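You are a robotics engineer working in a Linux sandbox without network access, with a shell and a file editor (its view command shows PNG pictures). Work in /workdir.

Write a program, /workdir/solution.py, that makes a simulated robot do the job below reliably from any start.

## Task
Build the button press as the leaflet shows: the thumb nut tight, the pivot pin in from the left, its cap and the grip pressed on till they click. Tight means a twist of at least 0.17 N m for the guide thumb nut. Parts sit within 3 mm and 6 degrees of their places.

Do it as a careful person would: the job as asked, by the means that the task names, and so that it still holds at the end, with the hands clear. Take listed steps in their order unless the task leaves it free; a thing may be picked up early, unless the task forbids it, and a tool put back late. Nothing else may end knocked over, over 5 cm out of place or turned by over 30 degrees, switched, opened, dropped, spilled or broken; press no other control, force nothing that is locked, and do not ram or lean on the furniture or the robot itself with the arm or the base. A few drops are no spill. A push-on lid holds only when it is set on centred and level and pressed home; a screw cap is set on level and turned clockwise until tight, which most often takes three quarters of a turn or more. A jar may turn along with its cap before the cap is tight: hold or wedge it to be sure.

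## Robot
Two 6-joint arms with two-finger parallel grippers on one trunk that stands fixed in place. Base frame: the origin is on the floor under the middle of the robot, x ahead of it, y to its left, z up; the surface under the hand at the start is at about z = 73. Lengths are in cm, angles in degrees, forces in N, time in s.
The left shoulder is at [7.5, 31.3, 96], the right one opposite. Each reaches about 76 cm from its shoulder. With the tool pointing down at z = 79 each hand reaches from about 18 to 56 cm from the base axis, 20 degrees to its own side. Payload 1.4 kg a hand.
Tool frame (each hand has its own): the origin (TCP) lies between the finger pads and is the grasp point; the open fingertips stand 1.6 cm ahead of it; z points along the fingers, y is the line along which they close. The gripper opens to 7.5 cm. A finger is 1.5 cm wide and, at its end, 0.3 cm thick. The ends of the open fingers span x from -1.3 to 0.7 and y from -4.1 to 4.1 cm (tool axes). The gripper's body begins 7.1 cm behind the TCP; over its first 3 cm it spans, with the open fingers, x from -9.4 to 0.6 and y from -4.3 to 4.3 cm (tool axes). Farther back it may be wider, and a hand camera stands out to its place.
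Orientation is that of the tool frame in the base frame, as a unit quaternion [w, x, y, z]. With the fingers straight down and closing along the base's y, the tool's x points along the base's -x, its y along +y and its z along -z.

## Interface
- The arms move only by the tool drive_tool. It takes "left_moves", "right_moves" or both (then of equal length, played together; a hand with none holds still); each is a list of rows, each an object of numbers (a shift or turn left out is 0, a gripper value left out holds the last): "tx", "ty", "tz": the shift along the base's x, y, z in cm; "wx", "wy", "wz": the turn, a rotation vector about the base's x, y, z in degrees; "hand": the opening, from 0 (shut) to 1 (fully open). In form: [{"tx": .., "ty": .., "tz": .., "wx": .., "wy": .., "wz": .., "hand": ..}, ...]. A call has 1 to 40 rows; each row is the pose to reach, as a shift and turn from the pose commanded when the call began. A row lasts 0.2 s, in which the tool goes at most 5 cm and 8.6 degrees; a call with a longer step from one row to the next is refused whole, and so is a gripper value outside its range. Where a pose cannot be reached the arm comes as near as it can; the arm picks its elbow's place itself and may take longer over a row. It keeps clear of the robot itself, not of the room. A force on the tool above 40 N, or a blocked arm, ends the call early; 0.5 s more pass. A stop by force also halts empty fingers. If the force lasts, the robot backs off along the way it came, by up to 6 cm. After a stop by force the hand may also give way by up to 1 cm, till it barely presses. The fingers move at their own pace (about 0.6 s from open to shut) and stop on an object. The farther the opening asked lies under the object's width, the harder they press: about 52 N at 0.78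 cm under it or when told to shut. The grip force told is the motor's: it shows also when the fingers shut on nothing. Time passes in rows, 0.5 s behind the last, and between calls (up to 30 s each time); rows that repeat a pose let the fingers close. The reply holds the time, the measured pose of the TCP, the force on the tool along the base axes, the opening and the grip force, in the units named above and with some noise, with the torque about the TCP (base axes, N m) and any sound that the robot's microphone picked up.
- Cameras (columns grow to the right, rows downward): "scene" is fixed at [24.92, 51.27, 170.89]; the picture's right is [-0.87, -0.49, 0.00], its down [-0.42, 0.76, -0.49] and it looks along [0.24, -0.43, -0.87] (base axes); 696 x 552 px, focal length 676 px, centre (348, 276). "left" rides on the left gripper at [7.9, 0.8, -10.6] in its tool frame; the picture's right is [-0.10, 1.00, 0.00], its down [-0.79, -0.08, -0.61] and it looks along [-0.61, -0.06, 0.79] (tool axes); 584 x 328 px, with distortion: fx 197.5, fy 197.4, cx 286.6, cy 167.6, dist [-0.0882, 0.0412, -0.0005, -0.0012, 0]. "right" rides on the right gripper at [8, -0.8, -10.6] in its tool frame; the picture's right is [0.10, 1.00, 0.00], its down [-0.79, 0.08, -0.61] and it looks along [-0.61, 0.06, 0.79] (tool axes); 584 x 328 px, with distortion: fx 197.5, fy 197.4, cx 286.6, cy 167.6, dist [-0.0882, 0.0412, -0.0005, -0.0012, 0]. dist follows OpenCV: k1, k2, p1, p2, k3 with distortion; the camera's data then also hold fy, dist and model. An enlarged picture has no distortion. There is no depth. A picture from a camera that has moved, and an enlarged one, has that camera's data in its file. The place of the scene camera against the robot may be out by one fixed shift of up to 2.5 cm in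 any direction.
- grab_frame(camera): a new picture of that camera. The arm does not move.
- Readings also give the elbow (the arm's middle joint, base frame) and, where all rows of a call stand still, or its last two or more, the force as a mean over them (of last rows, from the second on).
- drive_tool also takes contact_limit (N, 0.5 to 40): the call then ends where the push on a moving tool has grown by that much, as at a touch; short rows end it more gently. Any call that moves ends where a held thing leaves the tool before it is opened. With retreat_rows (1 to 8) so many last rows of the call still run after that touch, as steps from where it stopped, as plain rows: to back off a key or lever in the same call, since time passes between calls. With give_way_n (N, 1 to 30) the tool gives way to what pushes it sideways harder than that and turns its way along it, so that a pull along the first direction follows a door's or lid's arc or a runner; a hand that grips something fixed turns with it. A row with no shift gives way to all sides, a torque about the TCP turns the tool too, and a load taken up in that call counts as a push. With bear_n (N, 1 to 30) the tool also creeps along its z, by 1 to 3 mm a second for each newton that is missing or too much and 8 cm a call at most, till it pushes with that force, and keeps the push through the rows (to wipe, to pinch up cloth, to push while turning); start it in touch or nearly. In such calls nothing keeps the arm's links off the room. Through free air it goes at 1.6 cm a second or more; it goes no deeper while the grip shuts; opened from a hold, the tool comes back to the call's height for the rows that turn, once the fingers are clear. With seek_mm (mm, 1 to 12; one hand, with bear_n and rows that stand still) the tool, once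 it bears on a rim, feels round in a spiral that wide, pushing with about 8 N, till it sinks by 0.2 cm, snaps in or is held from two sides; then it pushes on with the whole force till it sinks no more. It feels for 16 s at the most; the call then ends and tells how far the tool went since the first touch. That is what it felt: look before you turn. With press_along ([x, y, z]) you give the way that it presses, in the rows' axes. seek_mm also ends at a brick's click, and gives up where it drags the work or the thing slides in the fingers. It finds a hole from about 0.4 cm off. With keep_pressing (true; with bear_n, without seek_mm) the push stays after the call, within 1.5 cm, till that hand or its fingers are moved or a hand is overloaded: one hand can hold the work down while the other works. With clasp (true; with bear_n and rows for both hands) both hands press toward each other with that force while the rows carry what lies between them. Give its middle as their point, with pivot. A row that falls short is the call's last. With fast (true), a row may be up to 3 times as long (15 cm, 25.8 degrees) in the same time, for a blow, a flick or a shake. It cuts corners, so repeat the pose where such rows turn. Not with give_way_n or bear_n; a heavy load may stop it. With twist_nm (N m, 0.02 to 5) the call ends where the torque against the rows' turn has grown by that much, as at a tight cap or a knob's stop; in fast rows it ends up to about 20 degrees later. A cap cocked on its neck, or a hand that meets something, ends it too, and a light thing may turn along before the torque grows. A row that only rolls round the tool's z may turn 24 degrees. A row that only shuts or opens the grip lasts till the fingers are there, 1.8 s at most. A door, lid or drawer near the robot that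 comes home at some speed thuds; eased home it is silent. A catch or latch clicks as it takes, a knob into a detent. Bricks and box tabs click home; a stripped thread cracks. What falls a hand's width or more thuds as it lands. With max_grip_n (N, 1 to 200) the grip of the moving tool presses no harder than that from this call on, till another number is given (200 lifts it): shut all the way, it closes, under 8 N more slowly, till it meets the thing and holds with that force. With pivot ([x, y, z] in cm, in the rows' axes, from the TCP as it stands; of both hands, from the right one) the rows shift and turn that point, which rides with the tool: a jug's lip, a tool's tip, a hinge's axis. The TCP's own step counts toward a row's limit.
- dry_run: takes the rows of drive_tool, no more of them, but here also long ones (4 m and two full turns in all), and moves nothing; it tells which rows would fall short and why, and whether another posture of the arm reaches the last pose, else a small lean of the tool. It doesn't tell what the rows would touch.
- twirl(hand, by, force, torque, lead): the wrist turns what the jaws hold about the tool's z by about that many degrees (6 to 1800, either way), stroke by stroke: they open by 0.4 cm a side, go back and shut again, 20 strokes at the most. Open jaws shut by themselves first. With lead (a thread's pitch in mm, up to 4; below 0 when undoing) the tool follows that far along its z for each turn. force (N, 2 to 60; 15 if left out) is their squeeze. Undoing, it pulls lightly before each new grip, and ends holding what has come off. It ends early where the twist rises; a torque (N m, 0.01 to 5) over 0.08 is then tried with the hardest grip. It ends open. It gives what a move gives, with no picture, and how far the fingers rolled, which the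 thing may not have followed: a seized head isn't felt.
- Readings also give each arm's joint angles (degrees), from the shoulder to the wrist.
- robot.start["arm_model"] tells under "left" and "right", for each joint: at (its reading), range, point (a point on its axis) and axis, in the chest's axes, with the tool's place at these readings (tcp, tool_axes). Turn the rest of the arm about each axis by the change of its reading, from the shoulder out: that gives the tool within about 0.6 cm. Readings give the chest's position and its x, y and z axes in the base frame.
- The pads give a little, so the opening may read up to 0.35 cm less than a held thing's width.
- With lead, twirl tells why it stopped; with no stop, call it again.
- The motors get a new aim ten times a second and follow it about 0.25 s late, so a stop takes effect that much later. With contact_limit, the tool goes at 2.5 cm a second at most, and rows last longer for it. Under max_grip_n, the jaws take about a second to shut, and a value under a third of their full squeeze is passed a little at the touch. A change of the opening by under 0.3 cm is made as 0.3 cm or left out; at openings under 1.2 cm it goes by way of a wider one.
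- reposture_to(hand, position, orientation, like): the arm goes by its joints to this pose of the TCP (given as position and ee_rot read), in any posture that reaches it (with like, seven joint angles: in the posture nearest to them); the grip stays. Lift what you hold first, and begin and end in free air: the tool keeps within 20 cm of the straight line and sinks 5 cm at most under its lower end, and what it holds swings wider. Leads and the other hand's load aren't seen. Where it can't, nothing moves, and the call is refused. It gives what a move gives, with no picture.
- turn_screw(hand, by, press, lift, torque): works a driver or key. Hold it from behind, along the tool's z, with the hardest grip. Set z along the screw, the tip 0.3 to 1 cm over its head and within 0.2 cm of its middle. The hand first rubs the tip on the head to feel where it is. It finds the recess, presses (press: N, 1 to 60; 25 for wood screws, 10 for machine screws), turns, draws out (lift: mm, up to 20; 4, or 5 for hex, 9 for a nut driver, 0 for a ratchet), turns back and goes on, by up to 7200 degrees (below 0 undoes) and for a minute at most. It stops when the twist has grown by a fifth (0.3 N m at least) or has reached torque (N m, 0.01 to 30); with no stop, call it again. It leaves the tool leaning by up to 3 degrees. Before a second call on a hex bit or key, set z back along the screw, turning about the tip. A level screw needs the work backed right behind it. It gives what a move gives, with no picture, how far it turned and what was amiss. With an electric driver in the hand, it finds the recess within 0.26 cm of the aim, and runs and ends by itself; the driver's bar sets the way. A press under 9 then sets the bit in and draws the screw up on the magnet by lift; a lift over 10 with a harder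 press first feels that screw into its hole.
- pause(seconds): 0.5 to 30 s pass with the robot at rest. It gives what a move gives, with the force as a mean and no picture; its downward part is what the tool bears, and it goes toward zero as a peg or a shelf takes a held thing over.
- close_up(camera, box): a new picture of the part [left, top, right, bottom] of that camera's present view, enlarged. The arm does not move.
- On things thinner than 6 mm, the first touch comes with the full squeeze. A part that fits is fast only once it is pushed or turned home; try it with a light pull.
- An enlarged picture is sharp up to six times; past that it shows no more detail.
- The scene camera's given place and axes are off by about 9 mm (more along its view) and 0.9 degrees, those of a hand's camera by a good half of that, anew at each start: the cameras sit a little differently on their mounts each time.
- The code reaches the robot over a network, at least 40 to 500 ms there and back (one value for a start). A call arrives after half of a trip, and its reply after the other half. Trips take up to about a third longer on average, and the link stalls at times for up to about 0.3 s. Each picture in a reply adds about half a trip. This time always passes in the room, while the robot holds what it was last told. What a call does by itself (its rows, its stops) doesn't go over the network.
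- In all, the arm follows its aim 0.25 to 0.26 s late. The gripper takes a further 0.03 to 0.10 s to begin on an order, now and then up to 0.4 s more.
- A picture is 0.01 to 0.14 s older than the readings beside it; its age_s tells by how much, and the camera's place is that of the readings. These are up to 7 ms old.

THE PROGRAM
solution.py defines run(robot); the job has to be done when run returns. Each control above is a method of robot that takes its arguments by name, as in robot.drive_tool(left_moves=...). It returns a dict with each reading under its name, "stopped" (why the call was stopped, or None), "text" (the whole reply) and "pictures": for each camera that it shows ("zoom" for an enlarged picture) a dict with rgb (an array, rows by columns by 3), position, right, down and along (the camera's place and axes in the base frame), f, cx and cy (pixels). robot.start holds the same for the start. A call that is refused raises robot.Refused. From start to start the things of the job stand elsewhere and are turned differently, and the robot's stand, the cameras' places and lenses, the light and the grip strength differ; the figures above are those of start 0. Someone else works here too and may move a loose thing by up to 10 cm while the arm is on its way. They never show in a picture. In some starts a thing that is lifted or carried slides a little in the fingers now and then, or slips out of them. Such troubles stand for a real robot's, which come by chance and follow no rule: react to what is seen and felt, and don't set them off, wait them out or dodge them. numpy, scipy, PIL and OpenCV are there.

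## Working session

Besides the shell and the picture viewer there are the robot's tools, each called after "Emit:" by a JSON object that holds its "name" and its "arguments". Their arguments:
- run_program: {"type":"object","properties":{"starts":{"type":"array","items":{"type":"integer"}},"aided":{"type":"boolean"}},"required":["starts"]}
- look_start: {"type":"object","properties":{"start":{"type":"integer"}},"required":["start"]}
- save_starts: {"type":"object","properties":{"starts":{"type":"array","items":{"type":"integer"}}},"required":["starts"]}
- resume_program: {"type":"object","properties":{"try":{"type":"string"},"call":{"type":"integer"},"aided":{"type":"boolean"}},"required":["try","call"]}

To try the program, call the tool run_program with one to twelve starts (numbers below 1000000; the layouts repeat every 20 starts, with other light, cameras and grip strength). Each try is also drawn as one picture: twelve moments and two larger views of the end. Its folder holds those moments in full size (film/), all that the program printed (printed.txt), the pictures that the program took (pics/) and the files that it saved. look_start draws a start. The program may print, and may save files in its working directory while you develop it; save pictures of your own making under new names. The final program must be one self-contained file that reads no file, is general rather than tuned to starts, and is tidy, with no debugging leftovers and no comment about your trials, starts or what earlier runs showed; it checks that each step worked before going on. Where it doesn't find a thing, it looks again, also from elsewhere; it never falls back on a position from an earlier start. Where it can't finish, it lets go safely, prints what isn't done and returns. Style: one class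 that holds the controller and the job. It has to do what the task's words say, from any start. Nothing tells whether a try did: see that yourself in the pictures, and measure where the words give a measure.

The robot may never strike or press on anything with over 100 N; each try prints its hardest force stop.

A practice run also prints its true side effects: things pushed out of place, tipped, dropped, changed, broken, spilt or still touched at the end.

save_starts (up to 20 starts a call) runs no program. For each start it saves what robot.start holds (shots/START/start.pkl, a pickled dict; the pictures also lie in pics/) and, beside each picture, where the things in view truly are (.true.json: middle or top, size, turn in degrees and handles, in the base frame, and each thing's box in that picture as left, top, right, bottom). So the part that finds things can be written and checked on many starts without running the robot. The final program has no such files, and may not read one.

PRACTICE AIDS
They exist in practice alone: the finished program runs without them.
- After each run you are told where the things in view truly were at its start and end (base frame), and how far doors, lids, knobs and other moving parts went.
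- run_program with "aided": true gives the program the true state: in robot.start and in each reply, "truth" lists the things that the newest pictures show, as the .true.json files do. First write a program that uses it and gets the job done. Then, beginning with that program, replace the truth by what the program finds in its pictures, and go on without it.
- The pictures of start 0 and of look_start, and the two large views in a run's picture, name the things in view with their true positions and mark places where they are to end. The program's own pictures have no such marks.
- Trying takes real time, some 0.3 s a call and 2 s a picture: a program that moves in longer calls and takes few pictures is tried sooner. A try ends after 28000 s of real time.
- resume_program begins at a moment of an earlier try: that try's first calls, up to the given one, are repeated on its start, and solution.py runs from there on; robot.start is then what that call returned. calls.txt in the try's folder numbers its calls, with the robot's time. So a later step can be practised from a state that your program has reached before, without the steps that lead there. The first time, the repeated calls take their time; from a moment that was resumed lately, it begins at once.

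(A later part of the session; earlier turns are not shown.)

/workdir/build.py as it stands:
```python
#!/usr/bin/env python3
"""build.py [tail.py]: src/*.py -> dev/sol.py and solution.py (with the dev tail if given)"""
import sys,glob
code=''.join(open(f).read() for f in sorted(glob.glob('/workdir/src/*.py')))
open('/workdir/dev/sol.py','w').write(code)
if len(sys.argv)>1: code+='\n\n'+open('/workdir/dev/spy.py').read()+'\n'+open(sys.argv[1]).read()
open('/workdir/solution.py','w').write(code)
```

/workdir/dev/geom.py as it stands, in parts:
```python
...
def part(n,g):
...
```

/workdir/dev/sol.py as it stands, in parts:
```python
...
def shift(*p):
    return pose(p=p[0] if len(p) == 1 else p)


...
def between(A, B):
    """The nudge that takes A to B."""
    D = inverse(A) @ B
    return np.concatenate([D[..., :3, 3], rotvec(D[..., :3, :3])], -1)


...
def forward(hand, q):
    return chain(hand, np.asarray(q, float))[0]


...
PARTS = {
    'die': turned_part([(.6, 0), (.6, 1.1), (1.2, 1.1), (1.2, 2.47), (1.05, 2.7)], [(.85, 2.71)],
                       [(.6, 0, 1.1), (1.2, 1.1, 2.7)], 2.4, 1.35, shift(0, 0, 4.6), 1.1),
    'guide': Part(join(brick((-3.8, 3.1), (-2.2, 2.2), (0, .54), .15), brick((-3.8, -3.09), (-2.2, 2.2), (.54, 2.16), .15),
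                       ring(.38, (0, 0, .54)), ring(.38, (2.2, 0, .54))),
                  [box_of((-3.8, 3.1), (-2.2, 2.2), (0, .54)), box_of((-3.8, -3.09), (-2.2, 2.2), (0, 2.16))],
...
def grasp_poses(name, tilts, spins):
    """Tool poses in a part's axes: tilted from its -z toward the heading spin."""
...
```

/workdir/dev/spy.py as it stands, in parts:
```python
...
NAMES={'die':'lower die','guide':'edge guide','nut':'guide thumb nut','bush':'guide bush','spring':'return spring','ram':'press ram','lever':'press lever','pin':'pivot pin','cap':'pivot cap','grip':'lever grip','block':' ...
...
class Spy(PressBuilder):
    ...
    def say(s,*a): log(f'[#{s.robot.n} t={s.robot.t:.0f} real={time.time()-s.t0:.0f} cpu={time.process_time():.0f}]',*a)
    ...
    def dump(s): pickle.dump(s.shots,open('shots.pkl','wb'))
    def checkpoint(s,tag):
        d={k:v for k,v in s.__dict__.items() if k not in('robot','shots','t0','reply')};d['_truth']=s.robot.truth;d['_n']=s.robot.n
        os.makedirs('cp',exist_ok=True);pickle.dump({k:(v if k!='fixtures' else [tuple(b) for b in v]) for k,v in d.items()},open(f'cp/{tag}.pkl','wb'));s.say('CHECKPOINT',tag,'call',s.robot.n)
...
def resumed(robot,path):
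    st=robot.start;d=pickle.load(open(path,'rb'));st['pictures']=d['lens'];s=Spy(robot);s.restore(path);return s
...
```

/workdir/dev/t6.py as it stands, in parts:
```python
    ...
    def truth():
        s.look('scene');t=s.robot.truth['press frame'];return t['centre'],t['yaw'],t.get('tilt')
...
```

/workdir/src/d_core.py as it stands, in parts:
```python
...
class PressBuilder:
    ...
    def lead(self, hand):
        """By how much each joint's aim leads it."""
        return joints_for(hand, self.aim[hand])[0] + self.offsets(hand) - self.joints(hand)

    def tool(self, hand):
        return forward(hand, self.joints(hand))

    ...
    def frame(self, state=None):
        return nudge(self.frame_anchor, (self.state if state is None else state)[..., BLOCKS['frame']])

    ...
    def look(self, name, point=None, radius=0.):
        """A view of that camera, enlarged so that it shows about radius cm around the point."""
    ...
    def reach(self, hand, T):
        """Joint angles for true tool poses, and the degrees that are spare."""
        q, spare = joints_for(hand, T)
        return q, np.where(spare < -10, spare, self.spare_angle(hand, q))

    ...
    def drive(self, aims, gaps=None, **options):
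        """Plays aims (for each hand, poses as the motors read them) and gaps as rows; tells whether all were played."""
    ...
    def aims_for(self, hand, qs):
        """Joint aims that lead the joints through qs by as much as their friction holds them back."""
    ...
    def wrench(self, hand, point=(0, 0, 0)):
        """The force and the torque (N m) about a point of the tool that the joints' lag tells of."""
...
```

```bash
cd /workdir; cat src/e_parts.py
```

```text
    # ------------------------------------------------------------ planning grasps

    def costs(self, hand, name, T, grasps, seating, slack=0.):
        """For each grasp: the cost of taking the part at T or of leaving it there; infinite where it can't be done."""
        part = PARTS[name]
        if seating:
            rises = [T @ shift(0, 0, RELEASE.get(name, 0.)), T @ shift(0, 0, part.depth + .5)]
        else:
            rises = [T, shift(0, 0, LIFT.get(name, 1.5)) @ T]
        tools = np.array([rises[0] @ grasps, rises[1] @ grasps, rises[0] @ grasps @ shift(0, 0, -2 if seating else -4)])
        q, spare = self.reach(hand, tools)
        spare = spare.min(0) + 3 * slack
        cost = np.where(spare > (3 if seating else 5), 2 * np.clip(1 - spare / 16, 0, 1) ** 2 + np.abs(q[0, ..., 4]) / 300, np.inf)
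        if not seating:
            cost[np.abs(tools[0, ..., 2, 1]) > .1 + slack] = np.inf
        boxes = self.obstacles(hand, [name, 'arm'])
        for stage, gap in enumerate(part.width + np.array([1, 0, 1] if seating else [2, 0, 2])):
            left = np.isfinite(cost)
            if left.any():
                share = self.room(hand, q[stage][left], gap, boxes)[0]
                cost[left] += np.where(share > -slack, 1.5 * (1 - np.minimum(share, 1)) ** 2, np.inf)
        return cost

    def options(self, hand, name, T, seating=False, kinds=slice(None)):
        """The least cost of each kind of grasp at T, and the grasp that has it."""
        grasps = GRASPS[name][kinds]
        cost = self.costs(hand, name, T, grasps, seating)
        best = np.arange(len(grasps)), cost.argmin(1)
        return cost[best], grasps[best]

    def seating_costs(self, hand, name):
        tilts = np.repeat(TILTS, len(GRASPS[name]) // len(TILTS))
        cost = self.options(hand, name, self.frame() @ PARTS[name].seat, True)[0]
        return cost + np.abs(tilts - TILT.get(name, 25)) / 60

    def spots(self, name, keep_off=()):
        """Free places on the table where a part may be set down, each as the part's pose."""
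        grid = np.array([(x, y, self.frame()[2, 3]) for x in range(33, 62, 4) for y in range(-58, 43, 4)], float)
        boxes = self.obstacles('left', [name, 'arm'])[1:] + list(keep_off)
        rests = [resting(name, self.frame()[:3, :3] @ turn(2, a)) for a in REST_TURNS.get(name, [0])]
        places = np.array([shift(grid) @ rest for rest in rests]).reshape(-1, 4, 4)
        points = apply(places, corners_of(PARTS[name].boxes))
        free = np.minimum(distance(points, boxes).min(1), 3 + points[..., 0].min(1) - TABLE_FRONT)
        return places[free > 3.5], free[free > 3.5]

    def plan(self, name, hands=SIDE, detour=DETOUR):
        """The first leg of the best way to a part's seat: hand, grasp, and a place to set it down on the way or None."""
        takes = {hand: self.options(hand, name, self.loose[name]) for hand in SIDE}
        seats = {hand: self.seating_costs(hand, name) for hand in hands}
        plans = [((takes[hand][0] + seat).min(), hand, takes[hand][1][(takes[hand][0] + seat).argmin()], None)
                 for hand, seat in seats.items()]
        places, free = self.spots(name)
        least = detour + min(cost.min() for cost, _ in takes.values()) + min(seat.min() for seat in seats.values())
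        for place in places[np.argsort(self.reach_hints(name, places, takes, seats) - free / 9)][:14]:
            if min(plan[0] for plan in plans) < least + .7:
                break
            onward = min(self.leg(hand, name, place, seat)[0] for hand, seat in seats.items())
            for hand, (take, grasps) in takes.items() if np.isfinite(onward) else ():
                cost, kind, grasp = self.leg(hand, name, place, take)
                plans.append((detour + cost + onward, hand, grasps[kind], place @ grasp @ inverse(grasps[kind])))
        best = min(plans, key=lambda plan: plan[0])
        if not np.isfinite(best[0]):
            raise Trouble(f'no way to bring the {name} to its place')
        return best[1:]

    def leg(self, hand, name, place, other_end):
        """The best grasp at a place on the table, given what each kind of grasp costs at the leg's other end."""
        kinds = np.argsort(other_end)[:10]
        kinds = kinds[np.isfinite(other_end[kinds])]
        if not len(kinds):
            return np.inf, 0, np.eye(4)
        cost, grasps = self.options(hand, name, place, False, kinds)
        best = (cost + other_end[kinds]).argmin()
        return cost[best] + other_end[kinds[best]], kinds[best], grasps[best]

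    def reach_hints(self, name, places, takes, seats):
        """A quick guess, by reach alone, of what a detour by each place costs."""
        total = 0
        for ends in ({hand: take[0] for hand, take in takes.items()}, seats):
            hints = []
            for hand, cost in ends.items():
                kinds = np.argsort(cost)[:6]
                tools = places[:, None, None] @ GRASPS[name][kinds, ::2]
                spare = np.where(np.abs(tools[..., 2, 1]) < .2, self.reach(hand, tools)[1], -99).max(2)
                hints.append((np.minimum(cost[kinds], 50) + np.clip(2 - spare / 10, 0, 9) ** 2).min(1))
            total = total + np.min(hints, 0)
        return total

    # ------------------------------------------------------------ taking a part

    def see_loose(self, name, view, reach):
        """Corrects a loose part's place from a view."""
        part, T, middle = PARTS[name], self.loose[name], middle_of(name)
        upright = part.spins is None and abs(T[2, 2]) > .9
        guesses = [T] if upright or reach < 1 else [swung(T, middle, a) for a in (0, -8, 8)]
        guesses = [shift(0, 0, rise) @ guess for guess in guesses for rise in ((0,) if reach < 1 else (0, -.5, .5))]
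        match = search(part.shape, guesses, self.covered(view, name), reach, level_trust(T, 1, .01 if upright else 8),
                       middle, True, tries=3 + len(guesses))
        if match.score > .33 and match.count > 25:
            self.loose[name] = match.pose
        return match.score > .33 and match.count > 25

    def see_held(self, hand, camera=None):
        """Corrects the estimates from a view of the part in a hand, by default that of its own camera."""
        name, camera = self.held[hand][0], camera or hand
        part, T = PARTS[name], self.load(hand)
        ends = apply(T, [(0, 0, 0), np.array(part.hold) + Z])
        view = self.covered(self.look(camera, ends.mean(0), 1.8 + np.linalg.norm(ends[1] - ends[0]) / 2), name)
        pinch, closing, best = apply(T, np.array(part.hold) + .7 * Z), self.tool(hand)[:3, 1], None
        for turns, cm, degrees in (([0], .2, 2.5), ([0, -7, 7, -15, 15, -25, 25], .5, 4)):
            trust = np.linalg.inv(self.slip(hand, cm, degrees) + np.diag([.1, .1, .1, .3, .3, .3]) ** 2)
            guesses = pose(rotation(np.outer(turns, closing)), pinch) @ shift(-pinch) @ T
            match = search(part.shape, guesses, view, 2.5 * cm, trust, part.hold, tries=3 + len(turns))
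            if match.count > 25 and match.score > (.3 if best is None else best.score + .04):
                best = match
            if match.score > .42 or camera != hand:
                break
        if best is None:
            return False
        measured = inverse(view['camera']) @ best.pose
        sight = inverse(measured)[:3, 3]
        floor = np.diag([.02, .02, .02, .3, .3, .3]) ** 2
        floor[:3, :3] += np.outer(sight, sight) * .013 ** 2
        floor[3:, 3:] += np.eye(3) - np.outer(unit(sight), unit(sight))
        for _ in range(2):
            if self.learn(lambda state: inverse(self.camera(camera, state)) @ self.load(hand, state), measured, best.information, floor):
                return True
            if best.score < .4:
                break
            self.unsettle_load(hand, .5, 10)
        return False

    def clear_of(self, hand, q):
        """Parks the other arm if it is near that posture of this one."""
        if self.room(hand, q, FULL_GAP, self.arm_boxes(OTHER[hand]))[1] < 3.5:
            self.park(OTHER[hand])

    def take(self, hand, name, grasp):
        """Takes a loose part; returns False if it is not where it was thought to be."""
        part = PARTS[name]
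        gap = part.width + 2
        q = self.reach(hand, self.loose[name] @ grasp @ shift(0, 0, -4))[0]
        self.clear_of(hand, q)
        self.travel(hand, q, gap)
        for back, reach in ((1.8, 2.), (0, .6)):
            view = self.look(hand, apply(self.loose[name], middle_of(name)), 1.5 + back / 2 + size_of(name) / 2)
            if not self.see_loose(name, view, reach) and back:
                return False
            T = self.loose[name] @ grasp
            if self.reach(hand, T)[1] < 0:
                return False
            self.slide(hand, T @ shift(0, 0, -back), 1.)
            self.settle(hand, T @ shift(0, 0, -back), (0, 0, 1), within=.25 if back else .12, tries=3)
        self.set_gap(hand, 0, max_grip_n=SQUEEZE.get(name, 200))
        if not -.45 < self.gap[hand] - part.width < .25:
            self.set_gap(hand, gap)
            return False
        self.note_load(hand, name, self.loose.pop(name))
        self.slide(hand, shift(0, 0, LIFT.get(name, 1.5) + .5) @ self.tool(hand), .6, free=False)
        self.check_load(hand)
        self.see_held(hand)
        return True

    def fitting(self, hand, T, seating):
        """The pose T, turned about the part's axis so that it suits the present grasp; None if no turn does."""
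        name = self.held[hand][0]
        spins = pose(turn(2, np.arange(-180, 180, 5.) if PARTS[name].spins is None else [0]))
        cost = self.costs(hand, name, T, spins @ inverse(self.in_hand(hand)), seating, .7)
        return T @ spins[cost.argmin()] if np.isfinite(cost.min()) else None

    def carry(self, hand, T):
        """Takes the held part to a pose in free air."""
        q = self.reach(hand, T @ inverse(self.in_hand(hand)))[0]
        self.clear_of(hand, q)
        self.travel(hand, q)
        self.check_load(hand)
        self.unsettle_load(hand, .06, .7)

    def let_go(self, hand):
        """Takes the load off the arm and opens the fingers; returns where the part is left."""
        name = self.held[hand][0]
        T = self.load(hand)
        self.follow(hand, self.joints(hand)[None], free=False)
        self.set_gap(hand, PARTS[name].width + 1.2)
        del self.held[hand]
        return T

    def set_down(self, hand, place=None):
        """Sets the held part down at a place on the table, or else at the nearest free one."""
        name = self.held[hand][0]
        places = self.spots(name)[0]
        near = self.place_of(name) if place is None else place
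        places = places[np.argsort(np.linalg.norm(places[:, :3, 3] - near[:3, 3], axis=1))]
        fits = (self.fitting(hand, T, False) for T in ([] if place is None else [place]) + list(places))
        place = next((T for T in fits if T is not None), None)
        if place is None:
            raise Trouble(f'no place to set the {name} down')
        self.carry(hand, shift(0, 0, 1.5) @ place)
        self.see_held(hand)
        tools = shift(np.outer([1.1, .7, .4, .1, -.1, -.3, -.3, -.3], Z)) @ place @ inverse(self.in_hand(hand))
        self.push(hand, tools, (0, 0, 0), np.outer([0, 0, 0, .5, 1, 1.5, 2, 2], -Z))
        self.loose[name] = shift((self.let_go(hand) - place)[:3, 3] * [1, 1, 0]) @ place
        self.slide(hand, self.tool(hand) @ shift(0, 0, -3), .8)

    def fetch(self, name, hands=SIDE):
        """Gets a part into a hand that can seat it; returns the hand and the seat, turned to suit the grasp."""
        detour = DETOUR
        for _ in range(7):
            hand, grasp, place = self.plan(name, hands, detour)
            if not self.take(hand, name, grasp):
                self.find_again(name, hand)
                continue
            seat = self.fitting(hand, self.frame() @ PARTS[name].seat, True) if place is None else None
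            if seat is not None:
                return hand, inverse(self.frame()) @ seat
            self.set_down(hand, place)
            detour *= 2
        raise Trouble(f'the {name} could not be taken')

    # ------------------------------------------------------------ bringing a part to its seat

    def over_seat(self, hand, seat, height):
        """The tool pose that has the held part that high over a seat (given in the frame's axes)."""
        return self.frame() @ seat @ shift(np.multiply.outer(height, Z)) @ inverse(self.in_hand(hand))

    def off_seat(self, hand, seat):
        """The held part's shift and turn from a seat, in the seat's axes."""
        return between(self.frame() @ seat, self.load(hand))

    def sight(self, hand, seat, height):
        """Looks at the frame and at the held part, with both hands' cameras where the other one has them in view."""
        self.check_load(hand)
        point, helper = apply(self.frame() @ seat, (0, 0, height)), OTHER[hand]
        seen = self.see_frame(self.look(hand, point, 12 if self.held[hand][0] == 'lever' else 7))
        self.see_held(hand)
        ray = apply(inverse(self.camera(helper)), point)
        if np.abs(ray[:2]).max() < .8 * ray[2] < 30 and self.see_frame(self.look(helper, point, 8)):
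            self.see_held(hand, helper)
        elif not seen and not self.see_frame(self.look(hand, point, 12), 3):
            raise Lost('frame')

    def approach(self, hand, seat, height):
        """Carries the held part over its seat and has the other hand watch."""
        part = PARTS[self.held[hand][0]]
        self.carry(hand, self.frame() @ seat @ shift(0, 0, height + 1))
        marks = apply(self.frame() @ seat, [(0, 0, height + rise) for rise in (.2, .6, 1.1, .8 + part.hold[2] / 2)])
        self.watch(hand, marks[1], marks)

    def align(self, hand, seat, height, within, looks=2):
        """Brings the held part over a seat by sight."""
        for _ in range(looks):
            self.sight(hand, seat, height)
            off = self.off_seat(hand, seat) - [0, 0, height, 0, 0, 0]
            T = self.over_seat(hand, seat, height)
            if self.reach(hand, T)[1] < -1:
                raise Trouble(f'the {hand} hand cannot reach the place of the {self.held[hand][0]}')
            far = np.linalg.norm(off[:3]) > .5 or np.linalg.norm(off[3:]) > 3
            if far:
                self.slide(hand, T, .5)
            self.settle(hand, T, self.in_hand(hand)[:3, 3], (self.frame() @ seat)[:3, 2], within)
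            if not far:
                return

    def stroke(self, hand, seat, keys):
        """Moves the held part by keys of: rows, shift and turn from the seat, and force, all in the seat's axes."""
        keys = np.array([np.r_[0, self.off_seat(hand, seat), 0, 0, 0], *keys], float)
        marks = np.cumsum(keys[:, 0])
        rows = np.array([np.interp(np.arange(1, marks[-1] + 1), marks, column) for column in keys.T[1:]]).T
        T, P = self.frame() @ seat, self.in_hand(hand)
        self.push(hand, nudge(T, rows[:, :6]) @ inverse(P), P[:3, 3], rows[:, 6:] @ T[:3, :3].T)
        self.check_load(hand)
        self.unsettle_load(hand, .04, .7)
        return self.off_seat(hand, seat)

    def leanings(self, hand, seat, height):
        """Directions across the seat in which there is room to lean the held part, the surest first."""
        name = self.held[hand][0]
        ahead = heading(inverse(self.in_hand(hand))[:3, 2])
        ways = turn(2, ahead + np.array([90, -90] if name == 'lever' else [90, -90, 180, 135, -135, 0]))[..., 0]
        leans = np.c_[0 * ways + height * Z, np.cross(Z, ways) * ENTRY[name][1]]
        q, spare = self.reach(hand, nudge(self.frame() @ seat, leans) @ inverse(self.in_hand(hand)))
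        share = np.minimum(self.room(hand, q, self.gap[hand], self.obstacles(hand))[0], spare / 4)
        return ways[np.argsort(-np.minimum(share, .3), kind='stable')[:max(2, (share > 0).sum())]]

    def enter(self, hand, seat, mouth, tries=6):
        """Feels the held part into its seat's mouth: leaning, it dips in, is pushed against the wall and comes upright."""
        name = self.held[hand][0]
        back, lean = ENTRY[name]
        for attempt in range(tries):
            self.align(hand, seat, mouth + .55, .12)
            ways = self.leanings(hand, seat, mouth)
            way = ways[attempt % len(ways)]
            aside = np.cross(Z, way)
            aim = self.random.normal(size=3) * [.08, .08, 0] * (attempt > 1) + mouth * Z
            off = self.stroke(hand, seat, [np.r_[rows, aim - way * back * behind + height * Z, aside * lean * share, way * push - press * Z]
                                           for rows, behind, height, share, push, press in [
                                               (3, 1, .5, 1, 0, 0), (4, 1, 0, 1, 0, 3), (1, 1, 0, 1, 0, 4), (4, 0, -.1, 1, 2.3, 4),
                                               (1, 0, -.1, 1, 2.3, 4), (6, 0, -.2, -.2, 1.3, 4), (3, 0, -.4, 0, 0, 3.5)]])
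            if off[2] < mouth - ENTERED.get(name, .45) and np.hypot(*off[:2]) < .7:
                return
            self.slide(hand, self.over_seat(hand, seat @ shift(off[:3] * [1, 1, 0]), mouth + .8), .4, free=False)
        raise Trouble(f'the {name} does not go in')

    def lower(self, hand, seat, height, tries=3, newtons=3., twist=0.):
        """Pushes the held part along its seat's axis, rocking it where it sticks; tells whether it got to the height."""
        for attempt in range(tries):
            off = self.off_seat(hand, seat)
            if off[2] < height + .12:
                return True
            keys = [np.r_[3 + int(1.5 * (off[2] - height)), off[:2] * .5, height, 0, 0, 0, 0, 0, -newtons]]
            if attempt:
                keys = [np.r_[2, off[:2] * .5, max(off[2] - .4, height), np.r_[np.cos(a), np.sin(a)] * (1.5 + attempt),
                              twist * np.sin(a / 2), np.r_[np.sin(a), -np.cos(a)] * 1.5, -newtons - attempt]
                        for a in np.arange(9) * np.pi / 2] + keys
            self.stroke(hand, seat, keys + [np.r_[2, keys[-1][1:]]])
        return self.off_seat(hand, seat)[2] < height + .3
```

```bash
cd /workdir; cat dev/spy.py dev/t3.py dev/t6.py dev/t7.py dev/off.py dev/show.py
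```

```text
import pickle,time,os,sys
np.set_printoptions(precision=2,suppress=True,linewidth=170)
GY=0
NAMES={'die':'lower die','guide':'edge guide','nut':'guide thumb nut','bush':'guide bush','spring':'return spring','ram':'press ram','lever':'press lever','pin':'pivot pin','cap':'pivot cap','grip':'lever grip','block':'die block'}
LOG=open('log.txt','a',buffering=1) if __name__!='offline' else sys.stdout
def log(*a): print(*a,file=LOG)
class Tap:
    def __init__(s,r): s.r=r;s.start=r.start;s.Refused=r.Refused;s.n=0;s.truth={};s.t=0;s.pics=0;s.real=0;s.eat(r.start)
    def eat(s,r):
        for t in r.get('truth',[]) or []: s.truth[t['name']]=t
        s.t=r.get('t',s.t)
    def __getattr__(s,k):
        if k.startswith('__'): raise AttributeError(k)
        def f(**a):
            s.n+=1;t0=time.time();r=getattr(s.r,k)(**a);s.real+=time.time()-t0;s.eat(r);s.pics+=k in('close_up','grab_frame')
            e=[l[:260] for l in r['text'].split('\n') if l.strip() and not l.startswith(('left_','right_','chest','t:')) and 'joints allow' not in l and 'stops so far' not in l] if k not in('close_up','grab_frame') else []
            if e or r.get('stopped'): log(f'   ! #{s.n} {k}',r.get('stopped'),e)
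            return r
        return f
_fit=fit;LAST={}
def fit(shape,T,v,trust,widths=(4,2,1)):
    m=_fit(shape,T,v,trust,widths)
    if 'id' in v:
        d=v['id']['fits'];k=len(shape['edges'])
        if k not in d or m.score>d[k][0]:
            e=outline(shape,m.pose,v);d[k]=(m.score,np.float32(project(v,apply(m.pose,e[:,:3]))),inverse(v['camera'])@m.pose)
    return m
class Spy(PressBuilder):
    def __init__(s,robot):
        s.shots=[];s.t0=time.time();super().__init__(Tap(robot))
    def say(s,*a): log(f'[#{s.robot.n} t={s.robot.t:.0f} real={time.time()-s.t0:.0f} cpu={time.process_time():.0f}]',*a)
    def look(s,name,point=None,radius=0.):
        v=super().look(name,point,radius);n=len(s.shots);os.makedirs('v',exist_ok=True)
        cv2.imwrite(f'v/{n:03d}.png',v['rgb'][...,::-1])
        v['id']=dict(n=n,call=s.robot.n,name=name,f=v['f'],centre=v['centre'],camera=v['camera'],fits={},by=sys._getframe(1).f_code.co_name,gap=dict(s.gap),read=dict(s.read),mounts=s.mounts,frame=None if s.frame_anchor is None else s.frame(),truth=dict(s.robot.truth),held={h:(n,inverse(s.camera(h))@s.load(h)) for h,(n,_) in s.held.items()},seated=dict(s.seated))
        s.shots.append(v['id']);return v
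    def see_frame(s,view,reach=0.):
        a=inverse(view['camera'])@s.frame();ok=super().see_frame(view,reach);d=between(a@shift(0,2,15),inverse(view['camera'])@s.frame()@shift(0,2,15))
        log(f"   v{view['id']['n']} {view['name']} frame {'ok' if ok else 'FAILED'} {max([f[0] for f in view['id']['fits'].values()],default=0):.2f}",d);return ok
    def dump(s): pickle.dump(s.shots,open('shots.pkl','wb'))
    def checkpoint(s,tag):
        d={k:v for k,v in s.__dict__.items() if k not in('robot','shots','t0','reply')};d['_truth']=s.robot.truth;d['_n']=s.robot.n
        os.makedirs('cp',exist_ok=True);pickle.dump({k:(v if k!='fixtures' else [tuple(b) for b in v]) for k,v in d.items()},open(f'cp/{tag}.pkl','wb'));s.say('CHECKPOINT',tag,'call',s.robot.n)
    def restore(s,path):
        d=pickle.load(open(path,'rb'));s.robot.truth=d.pop('_truth');s.robot.n=d.pop('_n');s.__dict__.update(d);s.fixtures=[Box(*b) for b in s.fixtures]
    def true_frame(s):
        t=s.robot.truth['press frame'];return pose(turn(2,t['yaw']),[*t['centre'][:2],73])@shift(-FRAME_MIDDLE)
    def find_again(s,name=None,hand=None):
        s.look('scene');s.loose={};s.true_parts();D=s.frame()@inverse(s.true_frame());s.loose={k:D@T for k,T in s.loose.items()}
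    def true_parts(s):
        for k,n in NAMES.items():
            t=s.robot.truth.get(n)
            if not t or k in s.seated or k in [n for n,_ in s.held.values()]: continue
            c=np.array(t['centre']);R=turn(2,t['yaw'])
            if k=='block': s.loose[k]=pose(turn(2,t['yaw']+(90 if t['size'][0]<t['size'][1] else 0)),[c[0],c[1],73])
            elif k=='guide': s.loose[k]=pose(R,[c[0],c[1],73])@shift(.35,0,0)
            elif k=='lever': s.loose[k]=pose(turn(2,t['yaw']),[c[0],c[1],73])@shift(0,7.6,0)
            elif k=='grip': s.loose[k]=shift(c[0],c[1],73)@resting('grip',turn(2,t['yaw']+GY))
            else: s.loose[k]=shift(c-[0,0,PARTS[k].height/2])
def resumed(robot,path):
    st=robot.start;d=pickle.load(open(path,'rb'));st['pictures']=d['lens'];s=Spy(robot);s.restore(path);return s
def best(view): return max([f[0] for f in view['id']['fits'].values()],default=0)
def _wrap(name,fn):
    base=getattr(PressBuilder,name,None)
    if base: setattr(Spy,name,lambda s,*a,**k: fn(s,lambda:base(s,*a,**k),*a,**k))
def _loose(s,f,name,view,reach):
    a=s.loose[name];ok=f();log(f"   v{view['id']['n']} {name} loose {ok} {best(view):.2f}",s.loose[name][:3,3]-a[:3,3]);return ok
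def _held(s,f,hand,camera=None):
    a=s.load(hand);ok=f();b=s.load(hand);v=s.shots[-1];R=s.frame()[:3,:3].T
    log(f"   v{v['n']} {v['name']} held {ok} {best(dict(id=v)):.2f}",R@(b[:3,3]-a[:3,3]),R@rotvec(b[:3,:3]@a[:3,:3].T));return ok
def _settle(s,f,hand,T,*a,**k):
    n=s.robot.n;e=f();(s.robot.n-n>2) and log(f'   settle {e:.3f} in {s.robot.n-n}');return e
def _stroke(s,f,hand,seat,keys):
    b=s.off_seat(hand,seat);e=f();log(f'   #{s.robot.n} {sys._getframe(2).f_code.co_name}',b[:3],'->',e,s.force(hand,s.in_hand(hand)[:3,3]).round(1));return e
def _plan(s,f,name,*a):
    h,g,p=f();s.say('plan',name,h,round(angle(g[:3,2],-Z)),None if p is None else p[:2,3]);return h,g,p
def _take(s,f,hand,name,grasp):
    ok=f();s.say('take',hand,name,ok,'gap',s.gap[hand],s.joints(hand).round());return ok
for n,fn in dict(see_loose=_loose,see_held=_held,settle=_settle,stroke=_stroke,plan=_plan,take=_take).items(): _wrap(n,fn)
def begin(s):
    s.frame_anchor=s.true_frame();s.true_parts()
    for h in SIDE: s.park(h)
    s.see_frame(s.look('scene',apply(s.frame(),(0,4,10)),17),4);s.look('scene')
    for h in SIDE: s.calibrate(h,4);s.park(h)
    s.find_again();s.checkpoint('cal')
def rel(s,name):
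    t=s.robot.truth[NAMES[name]];return apply(inverse(s.true_frame()),t['centre']),t.get('tilt'),t['yaw']
def put(s,name):
    part=PARTS[name];h,seat=s.fetch(name);s.approach(h,seat,part.depth)
    if name=='spring':
        s.align(h,seat,.35,.07,3);s.stroke(h,seat,[[3,0,0,-.1,0,0,0,0,0,-.7],[2,0,0,-.1,0,0,0,0,0,-.7]])
    elif name=='ram':
        s.align(h,seat,9.6,.1,3);s.stroke(h,seat,[[6,0,0,7.2,0,0,0,0,0,0]]);s.align(h,seat,7.1,.07,2)
        s.stroke(h,seat,[[5,0,0,5.5,0,0,0,0,0,-1.5]]);s.lower(h,seat,.3,newtons=2)
    else:
        s.enter(h,seat,part.depth);s.lower(h,seat,RELEASE.get(name,0),twist=4*(name=='guide'))
    s.sight(h,seat,part.depth);s.say('at',s.off_seat(h,seat));s.seat=seat;s.checkpoint(name+'_in');s.let_go(h);s.seated[name]=part.seat
    s.slide(h,s.tool(h)@shift(0,0,-2.5),.6);s.look(h,apply(s.frame(),part.seat[:3,3]),5);s.say('done',name,rel(s,name));s.checkpoint(name)
def run(robot):
    s=Spy(robot)
    try:
        begin(s)
        for name in ('die','guide','nut','bush','spring','ram','lever'):
            try: put(s,name)
            except Trouble as e:
                s.say('TROUBLE',e)
                for h in list(s.held): s.set_down(h)
    finally: s.dump()
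def run(robot):
    s=resumed(robot,'/workdir/runs/016_start12/cp/cal.pkl');h='right'
    def truth():
        s.look('scene');t=s.robot.truth['press frame'];return t['centre'],t['yaw'],t.get('tilt')
    def wrench(P):
        q=s.read[h];J=jacobian(h,q,P);J[:3]=np.degrees(J[:3])/100;tau=STIFFNESS*np.radians(s.lead(h)-s.lag[h].mean(0))
        return np.linalg.solve(J.T,tau),tau
    def grab(G,gap):
        T=s.frame()@G;s.travel(h,s.reach(h,T@shift(0,0,-5))[0],gap);s.see_frame(s.look(h,T[:3,3],10));T=s.frame()@G
        s.slide(h,T,1.);s.settle(h,T,within=.2);s.set_gap(h,0,max_grip_n=200);s.say('grabbed',s.gap[h],s.joints(h),truth());s.look(h)
    def pick(p,low):
        for t in range(low,95,5):
            G=pose(tool_axes(90,t),p);q,sp=s.reach(h,s.frame()@G)
            if sp>12: log(t,q,sp,s.room(h,q,7.,s.obstacles(h)));return G
    def release():
        s.follow(h,s.joints(h)[None],free=False);s.follow(h,s.joints(h)[None],free=False);s.set_gap(h,7.5);s.unsettle_frame(1,4,s.true_frame());s.slide(h,s.tool(h)@shift(0,0,-5),1.)
        s.see_frame(s.look(h,s.tool(h)[:3,3],12),3)
    try:
        grab(pick((0,5.5,20.5),20),7.);T0=s.tool(h);W=0
        for F in (8,12,16,20,24,28,32):
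            ok=s.push(h,T0,(0,0,0),np.outer([F-2,F,F],Z));s.say('lift',F,s.tool(h)[:3,3]-T0[:3,3],between(T0,s.tool(h))[3:],*wrench((0,0,0)),s.gap[h],truth())
            if not ok or s.tool(h)[2,3]-T0[2,3]>.8: break
        L=F*.55;s.push(h,T0,(0,0,0),np.outer([F-4,L+3,L,L],Z))
        for k in range(1,9):
            Ts=shift(np.outer(k*2-np.array([1.5,1,.5,0]),-Y))@T0
            ok=s.push(h,Ts,(0,0,0),np.array([L*Z-min(3*k,6)*Y]*4));s.say('drag',k*2,s.tool(h)[:3,3]-T0[:3,3],between(T0,s.tool(h))[3:],*wrench((0,0,0)),s.gap[h],truth())
            if not ok: break
        s.look(h);release();s.park(h);s.say(truth())
    finally: s.dump()
def run(robot):
    s=resumed(robot,'/workdir/runs/022_start12/cp/nut.pkl');part=PARTS['nut']
    try:
        T=s.frame()@part.seat@shift(0,0,.3);plans=[]
        for h in SIDE:
            c=s.costs(h,'nut',T,GRASPS['nut'],True)
            for n in range(4,13):
                w=np.max([np.roll(c,-k,1) for k in range(n+1)],0)+np.abs(TILTS)[:,None]/90-n/6
                i,j=np.unravel_index(w.argmin(),w.shape);plans.append((w.min(),h,TILTS[i],j*10-180,n))
        _,h,tilt,low,n=min(plans);s.say(h,tilt,low,n)
        G=grasp_poses('nut',np.full(2*n+1,tilt),low+np.arange(2*n+1)*5.)[::2][::-1]
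        s.travel(h,s.reach(h,T@G[0])[0],3.5,['nut']);s.see_frame(s.look(h,T[:3,3],8));z=.6;tight=0
        for k in range(40):
            T=s.frame()@part.seat@shift(0,0,z);qs=s.reach(h,T@G)[0]
            rows=np.r_[qs[::-1] if k else qs[:1],qs[:1],qs[1:]];gaps=np.r_[[3.3]*(len(qs) if k else 1),[0]*len(qs)]
            aims=forward(h,s.aims_for(h,rows)[0])
            if k: aims=np.r_[s.aim[h][None],aims];gaps=np.r_[3.3,gaps]
            s.drive({h:aims},{h:gaps},max_grip_n=15);r=s.reply
            w=s.wrench(h,(0,0,.7));off=between(T@G[-1],s.tool(h))
            s.look(h,T[:3,3],3);t=s.robot.truth[NAMES['nut']];s.say(k,'w',w.round(2),'off',off,r[h+'_torque'],r[h+'_gripper_force'],s.gap[h],t['centre'][2],t['yaw'])
            z=t['centre'][2]-73-.95-6.24
            tight+=w[5]<-.2 and z<.15
            if tight>=3: break
        s.checkpoint('tight')
    finally: s.dump()
"""offline builder from saved starts (true layout)"""
import sys,pickle,json,time,glob
__name0=__name__
G={'__name__':'offline'}
exec(open('/workdir/dev/sol.py').read()+'\n'+open('/workdir/dev/spy.py').read(),G)
globals().update({k:v for k,v in G.items() if not k.startswith('__')})
from lay import truth
class Fake:
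    Refused=Exception
    def __init__(s,n): s.start=pickle.load(open(f'/workdir/shots/{n}/start.pkl','rb'))
def make(n):
    s=Spy(Fake(n));s.robot.truth={k:dict(v,centre=v.get('centre',v.get('middle'))) for k,v in truth(n).items()}
    s.frame_anchor=s.true_frame();s.true_parts()
    for h in SIDE: s.read[h]=np.array([50.*SIDE[h],-55,135,45,0,0])
    return s
def at(x,y,yaw): return pose(turn(2,yaw),[x,y,73])@shift(-FRAME_MIDDLE)
def load(run,tag):
    d=sorted(glob.glob('/workdir/runs/'+run+'*'))[-1];f=Fake(0);f.start['pictures']=pickle.load(open(f'{d}/cp/{tag}.pkl','rb'))['lens'];s=Spy(f);s.restore(f'{d}/cp/{tag}.pkl');return s
#!/usr/bin/env python3
"""show.py rundir cols scale ids... -> /tmp/a.png with fitted outlines (id 'r12' = raw)"""
import sys,pickle,cv2,numpy as np,glob
from mont import mont
d=sorted(glob.glob('/workdir/runs/'+sys.argv[1]+'*'))[-1];S=pickle.load(open(d+'/shots.pkl','rb'));ims=[];lab=[]
for a in sys.argv[4:]:
    n=int(a.lstrip('r'));s=S[n];im=cv2.imread(f"{d}/v/{s['n']:03d}.png");F=sorted(s['fits'].values(),key=lambda f:-f[0])[:3]
    if a[0]!='r':
        for (sc,uv,_),col in zip(F,[(0,255,255),(255,0,255),(255,255,0)]):
            for u in uv: cv2.circle(im,tuple(np.round(u*16).astype(int)),14,col,-1,cv2.LINE_AA,4)
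    ims.append(cv2.resize(im,None,fx=584/im.shape[1],fy=584/im.shape[1],interpolation=cv2.INTER_AREA) if im.shape[1]!=584 else im);lab.append(f"{s['n']} {s['name']} {s['by']} "+' '.join(f'{f[0]:.2f}' for f in F))
cv2.imwrite('/tmp/a.png',mont(ims,int(sys.argv[2]),float(sys.argv[3]),lab))
```

View /workdir/start0/pics/000_scene.png

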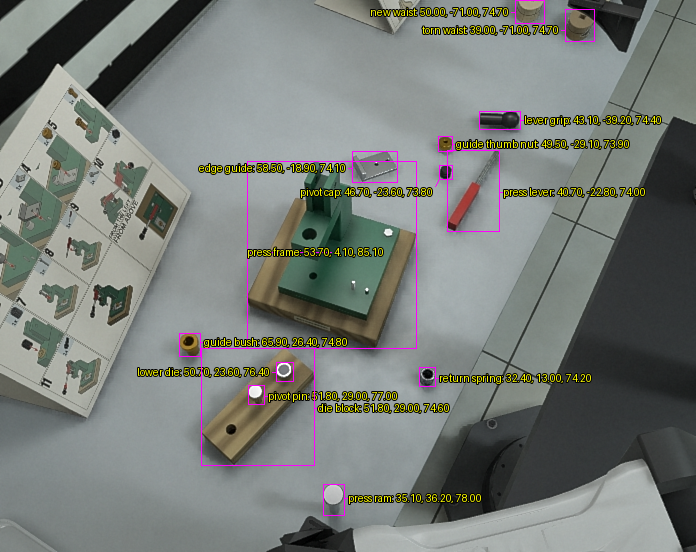

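```bash
cd /workdir; ls runs runs/023_start12 runs/023_start12/cp runs/022_start12/cp; tail -40 runs/023_start12/log.txt
```

```text
runs:
001_start0
003_start1
004_start0
005_start0
005_start10
005_start16
006_start0
007_start0
008_start8
009_start8
010_start11
010_start12
010_start15
010_start18
010_start4
010_start9
011_start4
012_start1
012_start8
013_start12
013_start15
013_start4
014_start12
014_start8
015_start12
015_start15
016_start12
017_start12
018_start12
019_start12
020_start12
020_start18
020_start8
021_start12
022_start12
022_start3
023_start12

runs/022_start12/cp:
bush.pkl
bush_in.pkl
cal.pkl
die.pkl
die_in.pkl
guide.pkl
guide_in.pkl
nut.pkl
nut_in.pkl
ram.pkl
ram_in.pkl

runs/023_start12:
calls.txt
cp
film
film.png
log.txt
pics
printed.txt
shots.pkl
solution.py
v

runs/023_start12/cp:
tight.pkl
[#172 t=300 real=0 cpu=1] right 55.0 110 8
   v0 right frame ok 0.45 [-0.02  0.01 -0.02  0.    0.03 -0.04]
[#176 t=313 real=11 cpu=1] 0 w [-4.21  0.57  2.52 -0.1  -0.55 -0.48] off [-0.09 -0.01  0.09 -0.51  0.26 -0.16] [0.1, 0.01, 0.11] 10.9 2.42 80.8 -121.0
[#178 t=322 real=19 cpu=1] 1 w [-3.31  1.09  1.43 -0.17 -0.51 -0.51] off [-0.4  -0.01 -0.   -0.62 -0.29 -0.01] [-0.01, 0.13, 0.1] 12.5 2.38 80.8 158.0
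[#180 t=331 real=27 cpu=1] 2 w [-2.48  0.89  0.81 -0.08 -0.51 -0.4 ] off [-0.3   0.02 -0.08 -0.38 -0.02  0.03] [0.06, 0.04, 0.09] 14.2 2.42 80.8 79.0
[#182 t=340 real=36 cpu=2] 3 w [-2.97  0.64  1.5  -0.1  -0.4  -0.38] off [-0.39  0.02 -0.01 -0.35 -0.38 -0.01] [-0.02, -0.05, 0.13] 12.6 2.38 80.8 4.0
[#184 t=349 real=44 cpu=2] 4 w [-2.53  1.33  1.15 -0.2  -0.37 -0.52] off [-0.4   0.   -0.06 -0.66 -0.43 -0.14] [-0.04, 0.07, 0.05] 14.9 2.42 80.7 -76.0
[#186 t=359 real=52 cpu=2] 5 w [-2.86  1.01  1.65 -0.17 -0.36 -0.46] off [-0.3   0.   -0.02 -0.51 -0.28 -0.06] [0.0, 0.13, 0.07] 13.2 2.42 80.7 -154.0
[#188 t=368 real=60 cpu=2] 6 w [-2.23  1.13  0.78 -0.16 -0.45 -0.39] off [-0.33 -0.01 -0.1  -0.37 -0.16  0.29] [0.01, 0.1, 0.11] 13.5 2.38 80.7 126.0
[#190 t=377 real=68 cpu=2] 7 w [-2.4   0.78  1.46 -0.13 -0.24 -0.34] off [-0.43 -0.02 -0.05 -0.17 -0.62  0.02] [-0.03, 0.1, 0.1] 14.4 2.42 80.7 47.0
[#192 t=386 real=76 cpu=2] 8 w [-3.85  0.3   2.47 -0.09 -0.35 -0.37] off [-0.39 -0.01  0.09 -0.24 -0.51 -0.08] [0.0, 0.04, 0.1] 12.2 2.38 80.7 -28.0
[#194 t=395 real=84 cpu=2] 9 w [-3.19  0.42  1.66 -0.06 -0.51 -0.32] off [-0.18  0.01 -0.01 -0.18  0.12  0.22] [-0.02, 0.12, 0.12] 14.2 2.42 80.6 -109.0
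[#196 t=404 real=91 cpu=2] 10 w [-2.57  1.03  1.69 -0.17 -0.21 -0.46] off [-0.42 -0.01 -0.03 -0.44 -0.66 -0.27] [-0.06, 0.03, 0.1] 13.2 2.42 80.6 174.0
[#198 t=413 real=100 cpu=2] 11 w [-2.99  1.08  1.13 -0.16 -0.55 -0.46] off [-0.32 -0.01 -0.04 -0.54 -0.06  0.24] [0.08, 0.05, 0.09] 13.5 2.38 80.6 95.0
[#200 t=422 real=108 cpu=2] 12 w [-3.14  0.34  1.86 -0.05 -0.45 -0.29] off [-0.14 -0.   -0.   -0.08  0.14  0.16] [0.09, 0.08, 0.12] 15.0 2.42 80.6 15.0
[#202 t=431 real=116 cpu=2] 13 w [-3.41  0.4   1.77 -0.03 -0.44 -0.35] off [-0.4  -0.02  0.03 -0.14 -0.34 -0.11] [-0.04, 0.05, 0.05] 11.9 2.38 80.5 -57.0
[#204 t=440 real=123 cpu=2] 14 w [-3.6   0.91  1.64 -0.14 -0.57 -0.5 ] off [-0.3   0.01  0.02 -0.64 -0.04  0.02] [0.11, -0.11, 0.11] 14.6 2.42 80.5 -137.0
[#206 t=449 real=132 cpu=2] 15 w [-2.25  0.94  0.54 -0.04 -0.5  -0.4 ] off [-0.36  0.   -0.11 -0.32 -0.1  -0.14] [0.0, 0.14, 0.01] 14.0 2.42 80.5 146.0
[#208 t=458 real=141 cpu=2] 16 w [-3.69  0.57  2.1  -0.14 -0.5  -0.39] off [-0.22  0.    0.05 -0.37 -0.01  0.31] [0.06, 0.05, 0.12] 13.5 2.38 80.5 66.0
[#210 t=467 real=149 cpu=2] 17 w [-2.97  1.05  1.61 -0.21 -0.4  -0.45] off [-0.34 -0.01 -0.02 -0.51 -0.31  0.21] [0.05, 0.02, 0.1] 14.5 2.42 80.5 -14.0
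[#212 t=477 real=157 cpu=2] 18 w [-3.54  0.58  2.19 -0.12 -0.37 -0.42] off [-0.34  0.01  0.05 -0.4  -0.36 -0.12] [0.02, 0.01, 0.09] 12.2 2.38 80.4 -87.0
[#214 t=486 real=166 cpu=2] 19 w [-2.76  1.11  1.37 -0.17 -0.4  -0.46] off [-0.34 -0.02 -0.04 -0.46 -0.29  0.04] [-0.05, 0.13, 0.1] 14.6 2.42 80.4 -167.0
[#216 t=495 real=174 cpu=2] 20 w [-2.62  0.68  1.41 -0.07 -0.43 -0.36] off [-0.14  0.02 -0.06 -0.29  0.15 -0.  ] [0.08, -0.01, 0.15] 13.5 2.42 80.4 117.0
[#218 t=504 real=182 cpu=2] 21 w [-3.34  0.67  1.83 -0.14 -0.46 -0.4 ] off [-0.28  0.02  0.02 -0.42 -0.15  0.18] [0.18, 0.01, 0.09] 13.3 2.38 80.4 36.0
[#220 t=513 real=191 cpu=2] 22 w [-3.18  0.29  2.21 -0.11 -0.33 -0.28] off [-0.25  0.01  0.03 -0.1  -0.24  0.29] [0.04, 0.01, 0.06] 14.8 2.42 80.3 -43.0
[#222 t=522 real=200 cpu=2] 23 w [-3.25  0.52  2.1  -0.13 -0.34 -0.37] off [-0.33  0.01  0.03 -0.29 -0.39  0.1 ] [0.05, 0.11, 0.12] 12.2 2.38 80.3 -117.0
[#224 t=532 real=209 cpu=2] 24 w [-3.    0.53  1.76 -0.08 -0.37 -0.36] off [-0.31  0.02 -0.   -0.26 -0.26 -0.05] [0.1, 0.02, 0.12] 14.4 2.42 80.3 163.0
[#224 t=532 real=209 cpu=2] CHECKPOINT tight call 224
```

```bash
cd /workdir; cat > dev/t7b.py <<'EOF'
def run(robot):
    s=resumed(robot,'/workdir/runs/023_start12/cp/tight.pkl');part=PARTS['nut']
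    try:
        h,tilt,low,n='right',55.,110,8
        G=grasp_poses('nut',np.full(2*n+1,tilt),low+np.arange(2*n+1)*5.)[::2][::-1]
        for k,F in enumerate([15]*7+[10,20,25,30,40,15]):
            T=s.frame()@part.seat@shift(0,0,.1);qs=s.reach(h,T@G)[0]
            rows=np.r_[qs[::-1],qs[:1],qs[1:]];gaps=np.r_[[3.3]*(len(qs)),[0]*len(qs)]
            aims=forward(h,s.aims_for(h,rows)[0])
            aims=np.r_[s.aim[h][None],aims];gaps=np.r_[3.3,gaps]
            s.drive({h:aims},{h:gaps},max_grip_n=F);r=s.reply
            w=s.wrench(h,(0,0,.7));off=between(T@G[-1],s.tool(h))
            s.look(h,T[:3,3],3);t=s.robot.truth[NAMES['nut']];s.say(k,F,'w',w.round(2),'lead',s.lead(h),'off',off,r[h+'_torque'],r[h+'_gripper_force'],s.gap[h],t['centre'][2],t['yaw'],s.robot.truth['press frame']['yaw'])
        s.checkpoint('tight')
    finally: s.dump()
EOF
python build.py dev/t7b.py
```

```text
(no output)
```

Emit:
{"name": "resume_program", "arguments": {"try": "023_start12", "call": 224, "aided": true}}

```text
start 12: the program ran to its end; ended at 651 s after 26 calls; force stops 0; side effects: press nut is still touched; picture: runs/024_start12/film.png
truly, at the start (base frame, cm): press frame middle [54.0, -9.7, 85.1], turned -91.0 degrees; lower die middle [47.6, 16.0, 76.4], turned -117.0 degrees; guide bush middle [38.1, 2.4, 74.8], turned 161.0 degrees; return spring middle [53.1, 6.9, 74.2], turned -116.0 degrees; press ram middle [59.6, 26.8, 78.0], turned 88.0 degrees; press lever middle [41.1, -35.8, 74.0], turned -2.0 degrees; pivot pin middle [50.1, 20.9, 77.0], turned -117.0 degrees; edge guide middle [59.1, -28.4, 74.1], turned 142.0 degrees; pivot cap middle [42.8, -23.5, 73.8], turned -103.0 degrees; lever grip middle [51.7, -53.9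, 74.4], turned -112.0 degrees; guide thumb nut middle [58.4, -36.2, 73.9], turned -70.0 degrees; die block middle [50.1, 20.9, 74.6], turned -117.0 degrees; pink coat button middle [61.2, 53.2, 74.2], turned 146.0 degrees; blue coat button middle [61.3, 57.5, 74.2], turned -82.0 degrees
truly, at the end (base frame, cm): press frame middle [54.0, -9.7, 85.1], turned -91.0 degrees; lower die middle [49.7, -7.8, 78.9], turned -169.0 degrees; guide bush middle [38.1, 2.4, 74.8], turned 161.0 degrees; return spring middle [53.1, 6.9, 74.2], turned -116.0 degrees; press ram middle [59.6, 26.8, 78.0], turned 88.0 degrees; press lever middle [41.1, -35.8, 74.0], turned -2.0 degrees; pivot pin middle [50.0, 21.0, 77.0], turned -118.0 degrees; edge guide middle [49.6, -14.2, 79.8], turned -91.0 degrees; pivot cap middle [42.8, -23.5, 73.8], turned -103.0 degrees; guide thumb nut middle [49.6, -14.5, 80.2], turned -64.0 degrees; die block middle [50.0, 21.0, 74.6], turned -118.0 degrees
```

```bash
cd /workdir; cat runs/024_start12/log.txt
```

```text
[#226 t=541 real=8 cpu=1] 0 15 w [-2.78  1.06  2.32 -0.26 -0.12 -0.45] lead [ 0.48 -1.01  0.08  0.13 -1.   -0.41] off [-0.34 -0.03  0.01 -0.44 -0.69 -0.01] [-0.05, 0.08, 0.04] 14.1 2.42 80.3 84.0 -91.0
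[#228 t=550 real=18 cpu=1] 1 15 w [-2.86  0.71  1.35 -0.1  -0.51 -0.36] lead [ 0.44 -0.85  0.35 -1.05 -0.87 -0.05] off [-0.2   0.01 -0.04 -0.29  0.11  0.27] [0.12, 0.03, 0.09] 15.0 2.38 80.3 5.0 -91.0
[#230 t=559 real=26 cpu=1] 2 15 w [-4.42  0.29  2.75 -0.05 -0.38 -0.49] lead [ 0.45 -1.19  0.37  0.13 -1.04 -0.99] off [-0.46  0.02  0.14 -0.49 -0.61 -0.64] [0.01, 0.06, 0.13] 13.4 2.38 80.2 -51.0 -91.0
[#232 t=569 real=34 cpu=1] 3 15 w [-3.4   0.88  2.67 -0.14 -0.16 -0.55] lead [ 0.45 -1.07  0.2  -0.05 -1.13 -1.11] off [-0.32 -0.01  0.06 -0.59 -0.59 -0.86] [-0.03, 0.03, 0.14] 12.4 2.38 80.2 -52.0 -91.0
[#234 t=578 real=42 cpu=1] 4 15 w [-3.14  1.56  1.93 -0.24 -0.3  -0.66] lead [ 0.71 -0.96  0.23 -0.26 -1.7  -0.98] off [-0.33 -0.04  0.   -0.87 -0.44 -0.59] [0.01, 0.1, 0.12] 12.4 2.38 80.2 -52.0 -91.0
[#236 t=587 real=49 cpu=1] 5 15 w [-4.17  0.87  2.67 -0.17 -0.33 -0.61] lead [ 0.58 -1.15  0.44 -0.05 -1.39 -1.07] off [-0.46 -0.01  0.12 -0.75 -0.68 -0.67] [-0.04, 0.04, 0.13] 12.9 2.38 80.2 -52.0 -91.0
[#238 t=597 real=58 cpu=1] 6 15 w [-3.59  0.63  2.16 -0.07 -0.33 -0.51] lead [ 0.46 -1.13  0.38 -0.13 -1.07 -1.03] off [-0.45  0.02  0.06 -0.54 -0.6  -0.75] [0.11, -0.04, 0.24] 12.7 2.38 80.2 -52.0 -91.0
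[#240 t=606 real=67 cpu=1] 7 10 w [-3.77  0.28  2.7  -0.1  -0.24 -0.4 ] lead [ 0.45 -1.19  0.33  0.14 -0.9  -0.72] off [-0.45  0.02  0.1  -0.32 -0.74 -0.33] [0.02, 0.06, 0.13] 6.5 2.42 80.2 -52.0 -91.0
[#242 t=615 real=74 cpu=1] 8 20 w [-4.05  0.73  2.39 -0.11 -0.44 -0.55] lead [ 0.51 -1.13  0.45 -0.5  -1.21 -0.91] off [-0.32 -0.    0.09 -0.63 -0.27 -0.56] [0.01, 0.06, 0.18] 16.0 2.38 80.2 -55.0 -91.0
[#244 t=624 real=82 cpu=1] 9 25 w [-3.41  0.66  2.01 -0.08 -0.32 -0.47] lead [ 0.39 -0.97  0.33 -0.2  -0.88 -0.89] off [-0.47  0.    0.04 -0.44 -0.62 -0.54] [0.17, 0.02, 0.13] 21.6 2.34 80.2 -57.0 -91.0
[#246 t=632 real=90 cpu=1] 10 30 w [-4.03  0.57  2.52 -0.09 -0.34 -0.51] lead [ 0.4  -1.12  0.49 -0.27 -0.92 -0.9 ] off [-0.45 -0.01  0.1  -0.49 -0.61 -0.65] [0.02, 0.02, 0.12] 26.3 2.34 80.2 -59.0 -91.0
[#248 t=641 real=98 cpu=1] 11 40 w [-4.06  0.46  2.33  0.   -0.43 -0.49] lead [ 0.4  -1.12  0.47 -0.42 -0.92 -1.09] off [-0.36 -0.03  0.09 -0.35 -0.31 -0.83] [0.02, 0.19, 0.13] 34.5 2.38 80.2 -63.0 -91.0
[#250 t=651 real=106 cpu=1] 12 15 w [-2.92  1.11  2.35 -0.2  -0.13 -0.54] lead [ 0.47 -1.04  0.05  0.16 -1.12 -0.95] off [-0.32 -0.02  0.01 -0.59 -0.62 -0.59] [-0.01, 0.03, 0.09] 16.0 2.42 80.2 -64.0 -91.0
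[#250 t=651 real=106 cpu=1] CHECKPOINT tight call 250
```

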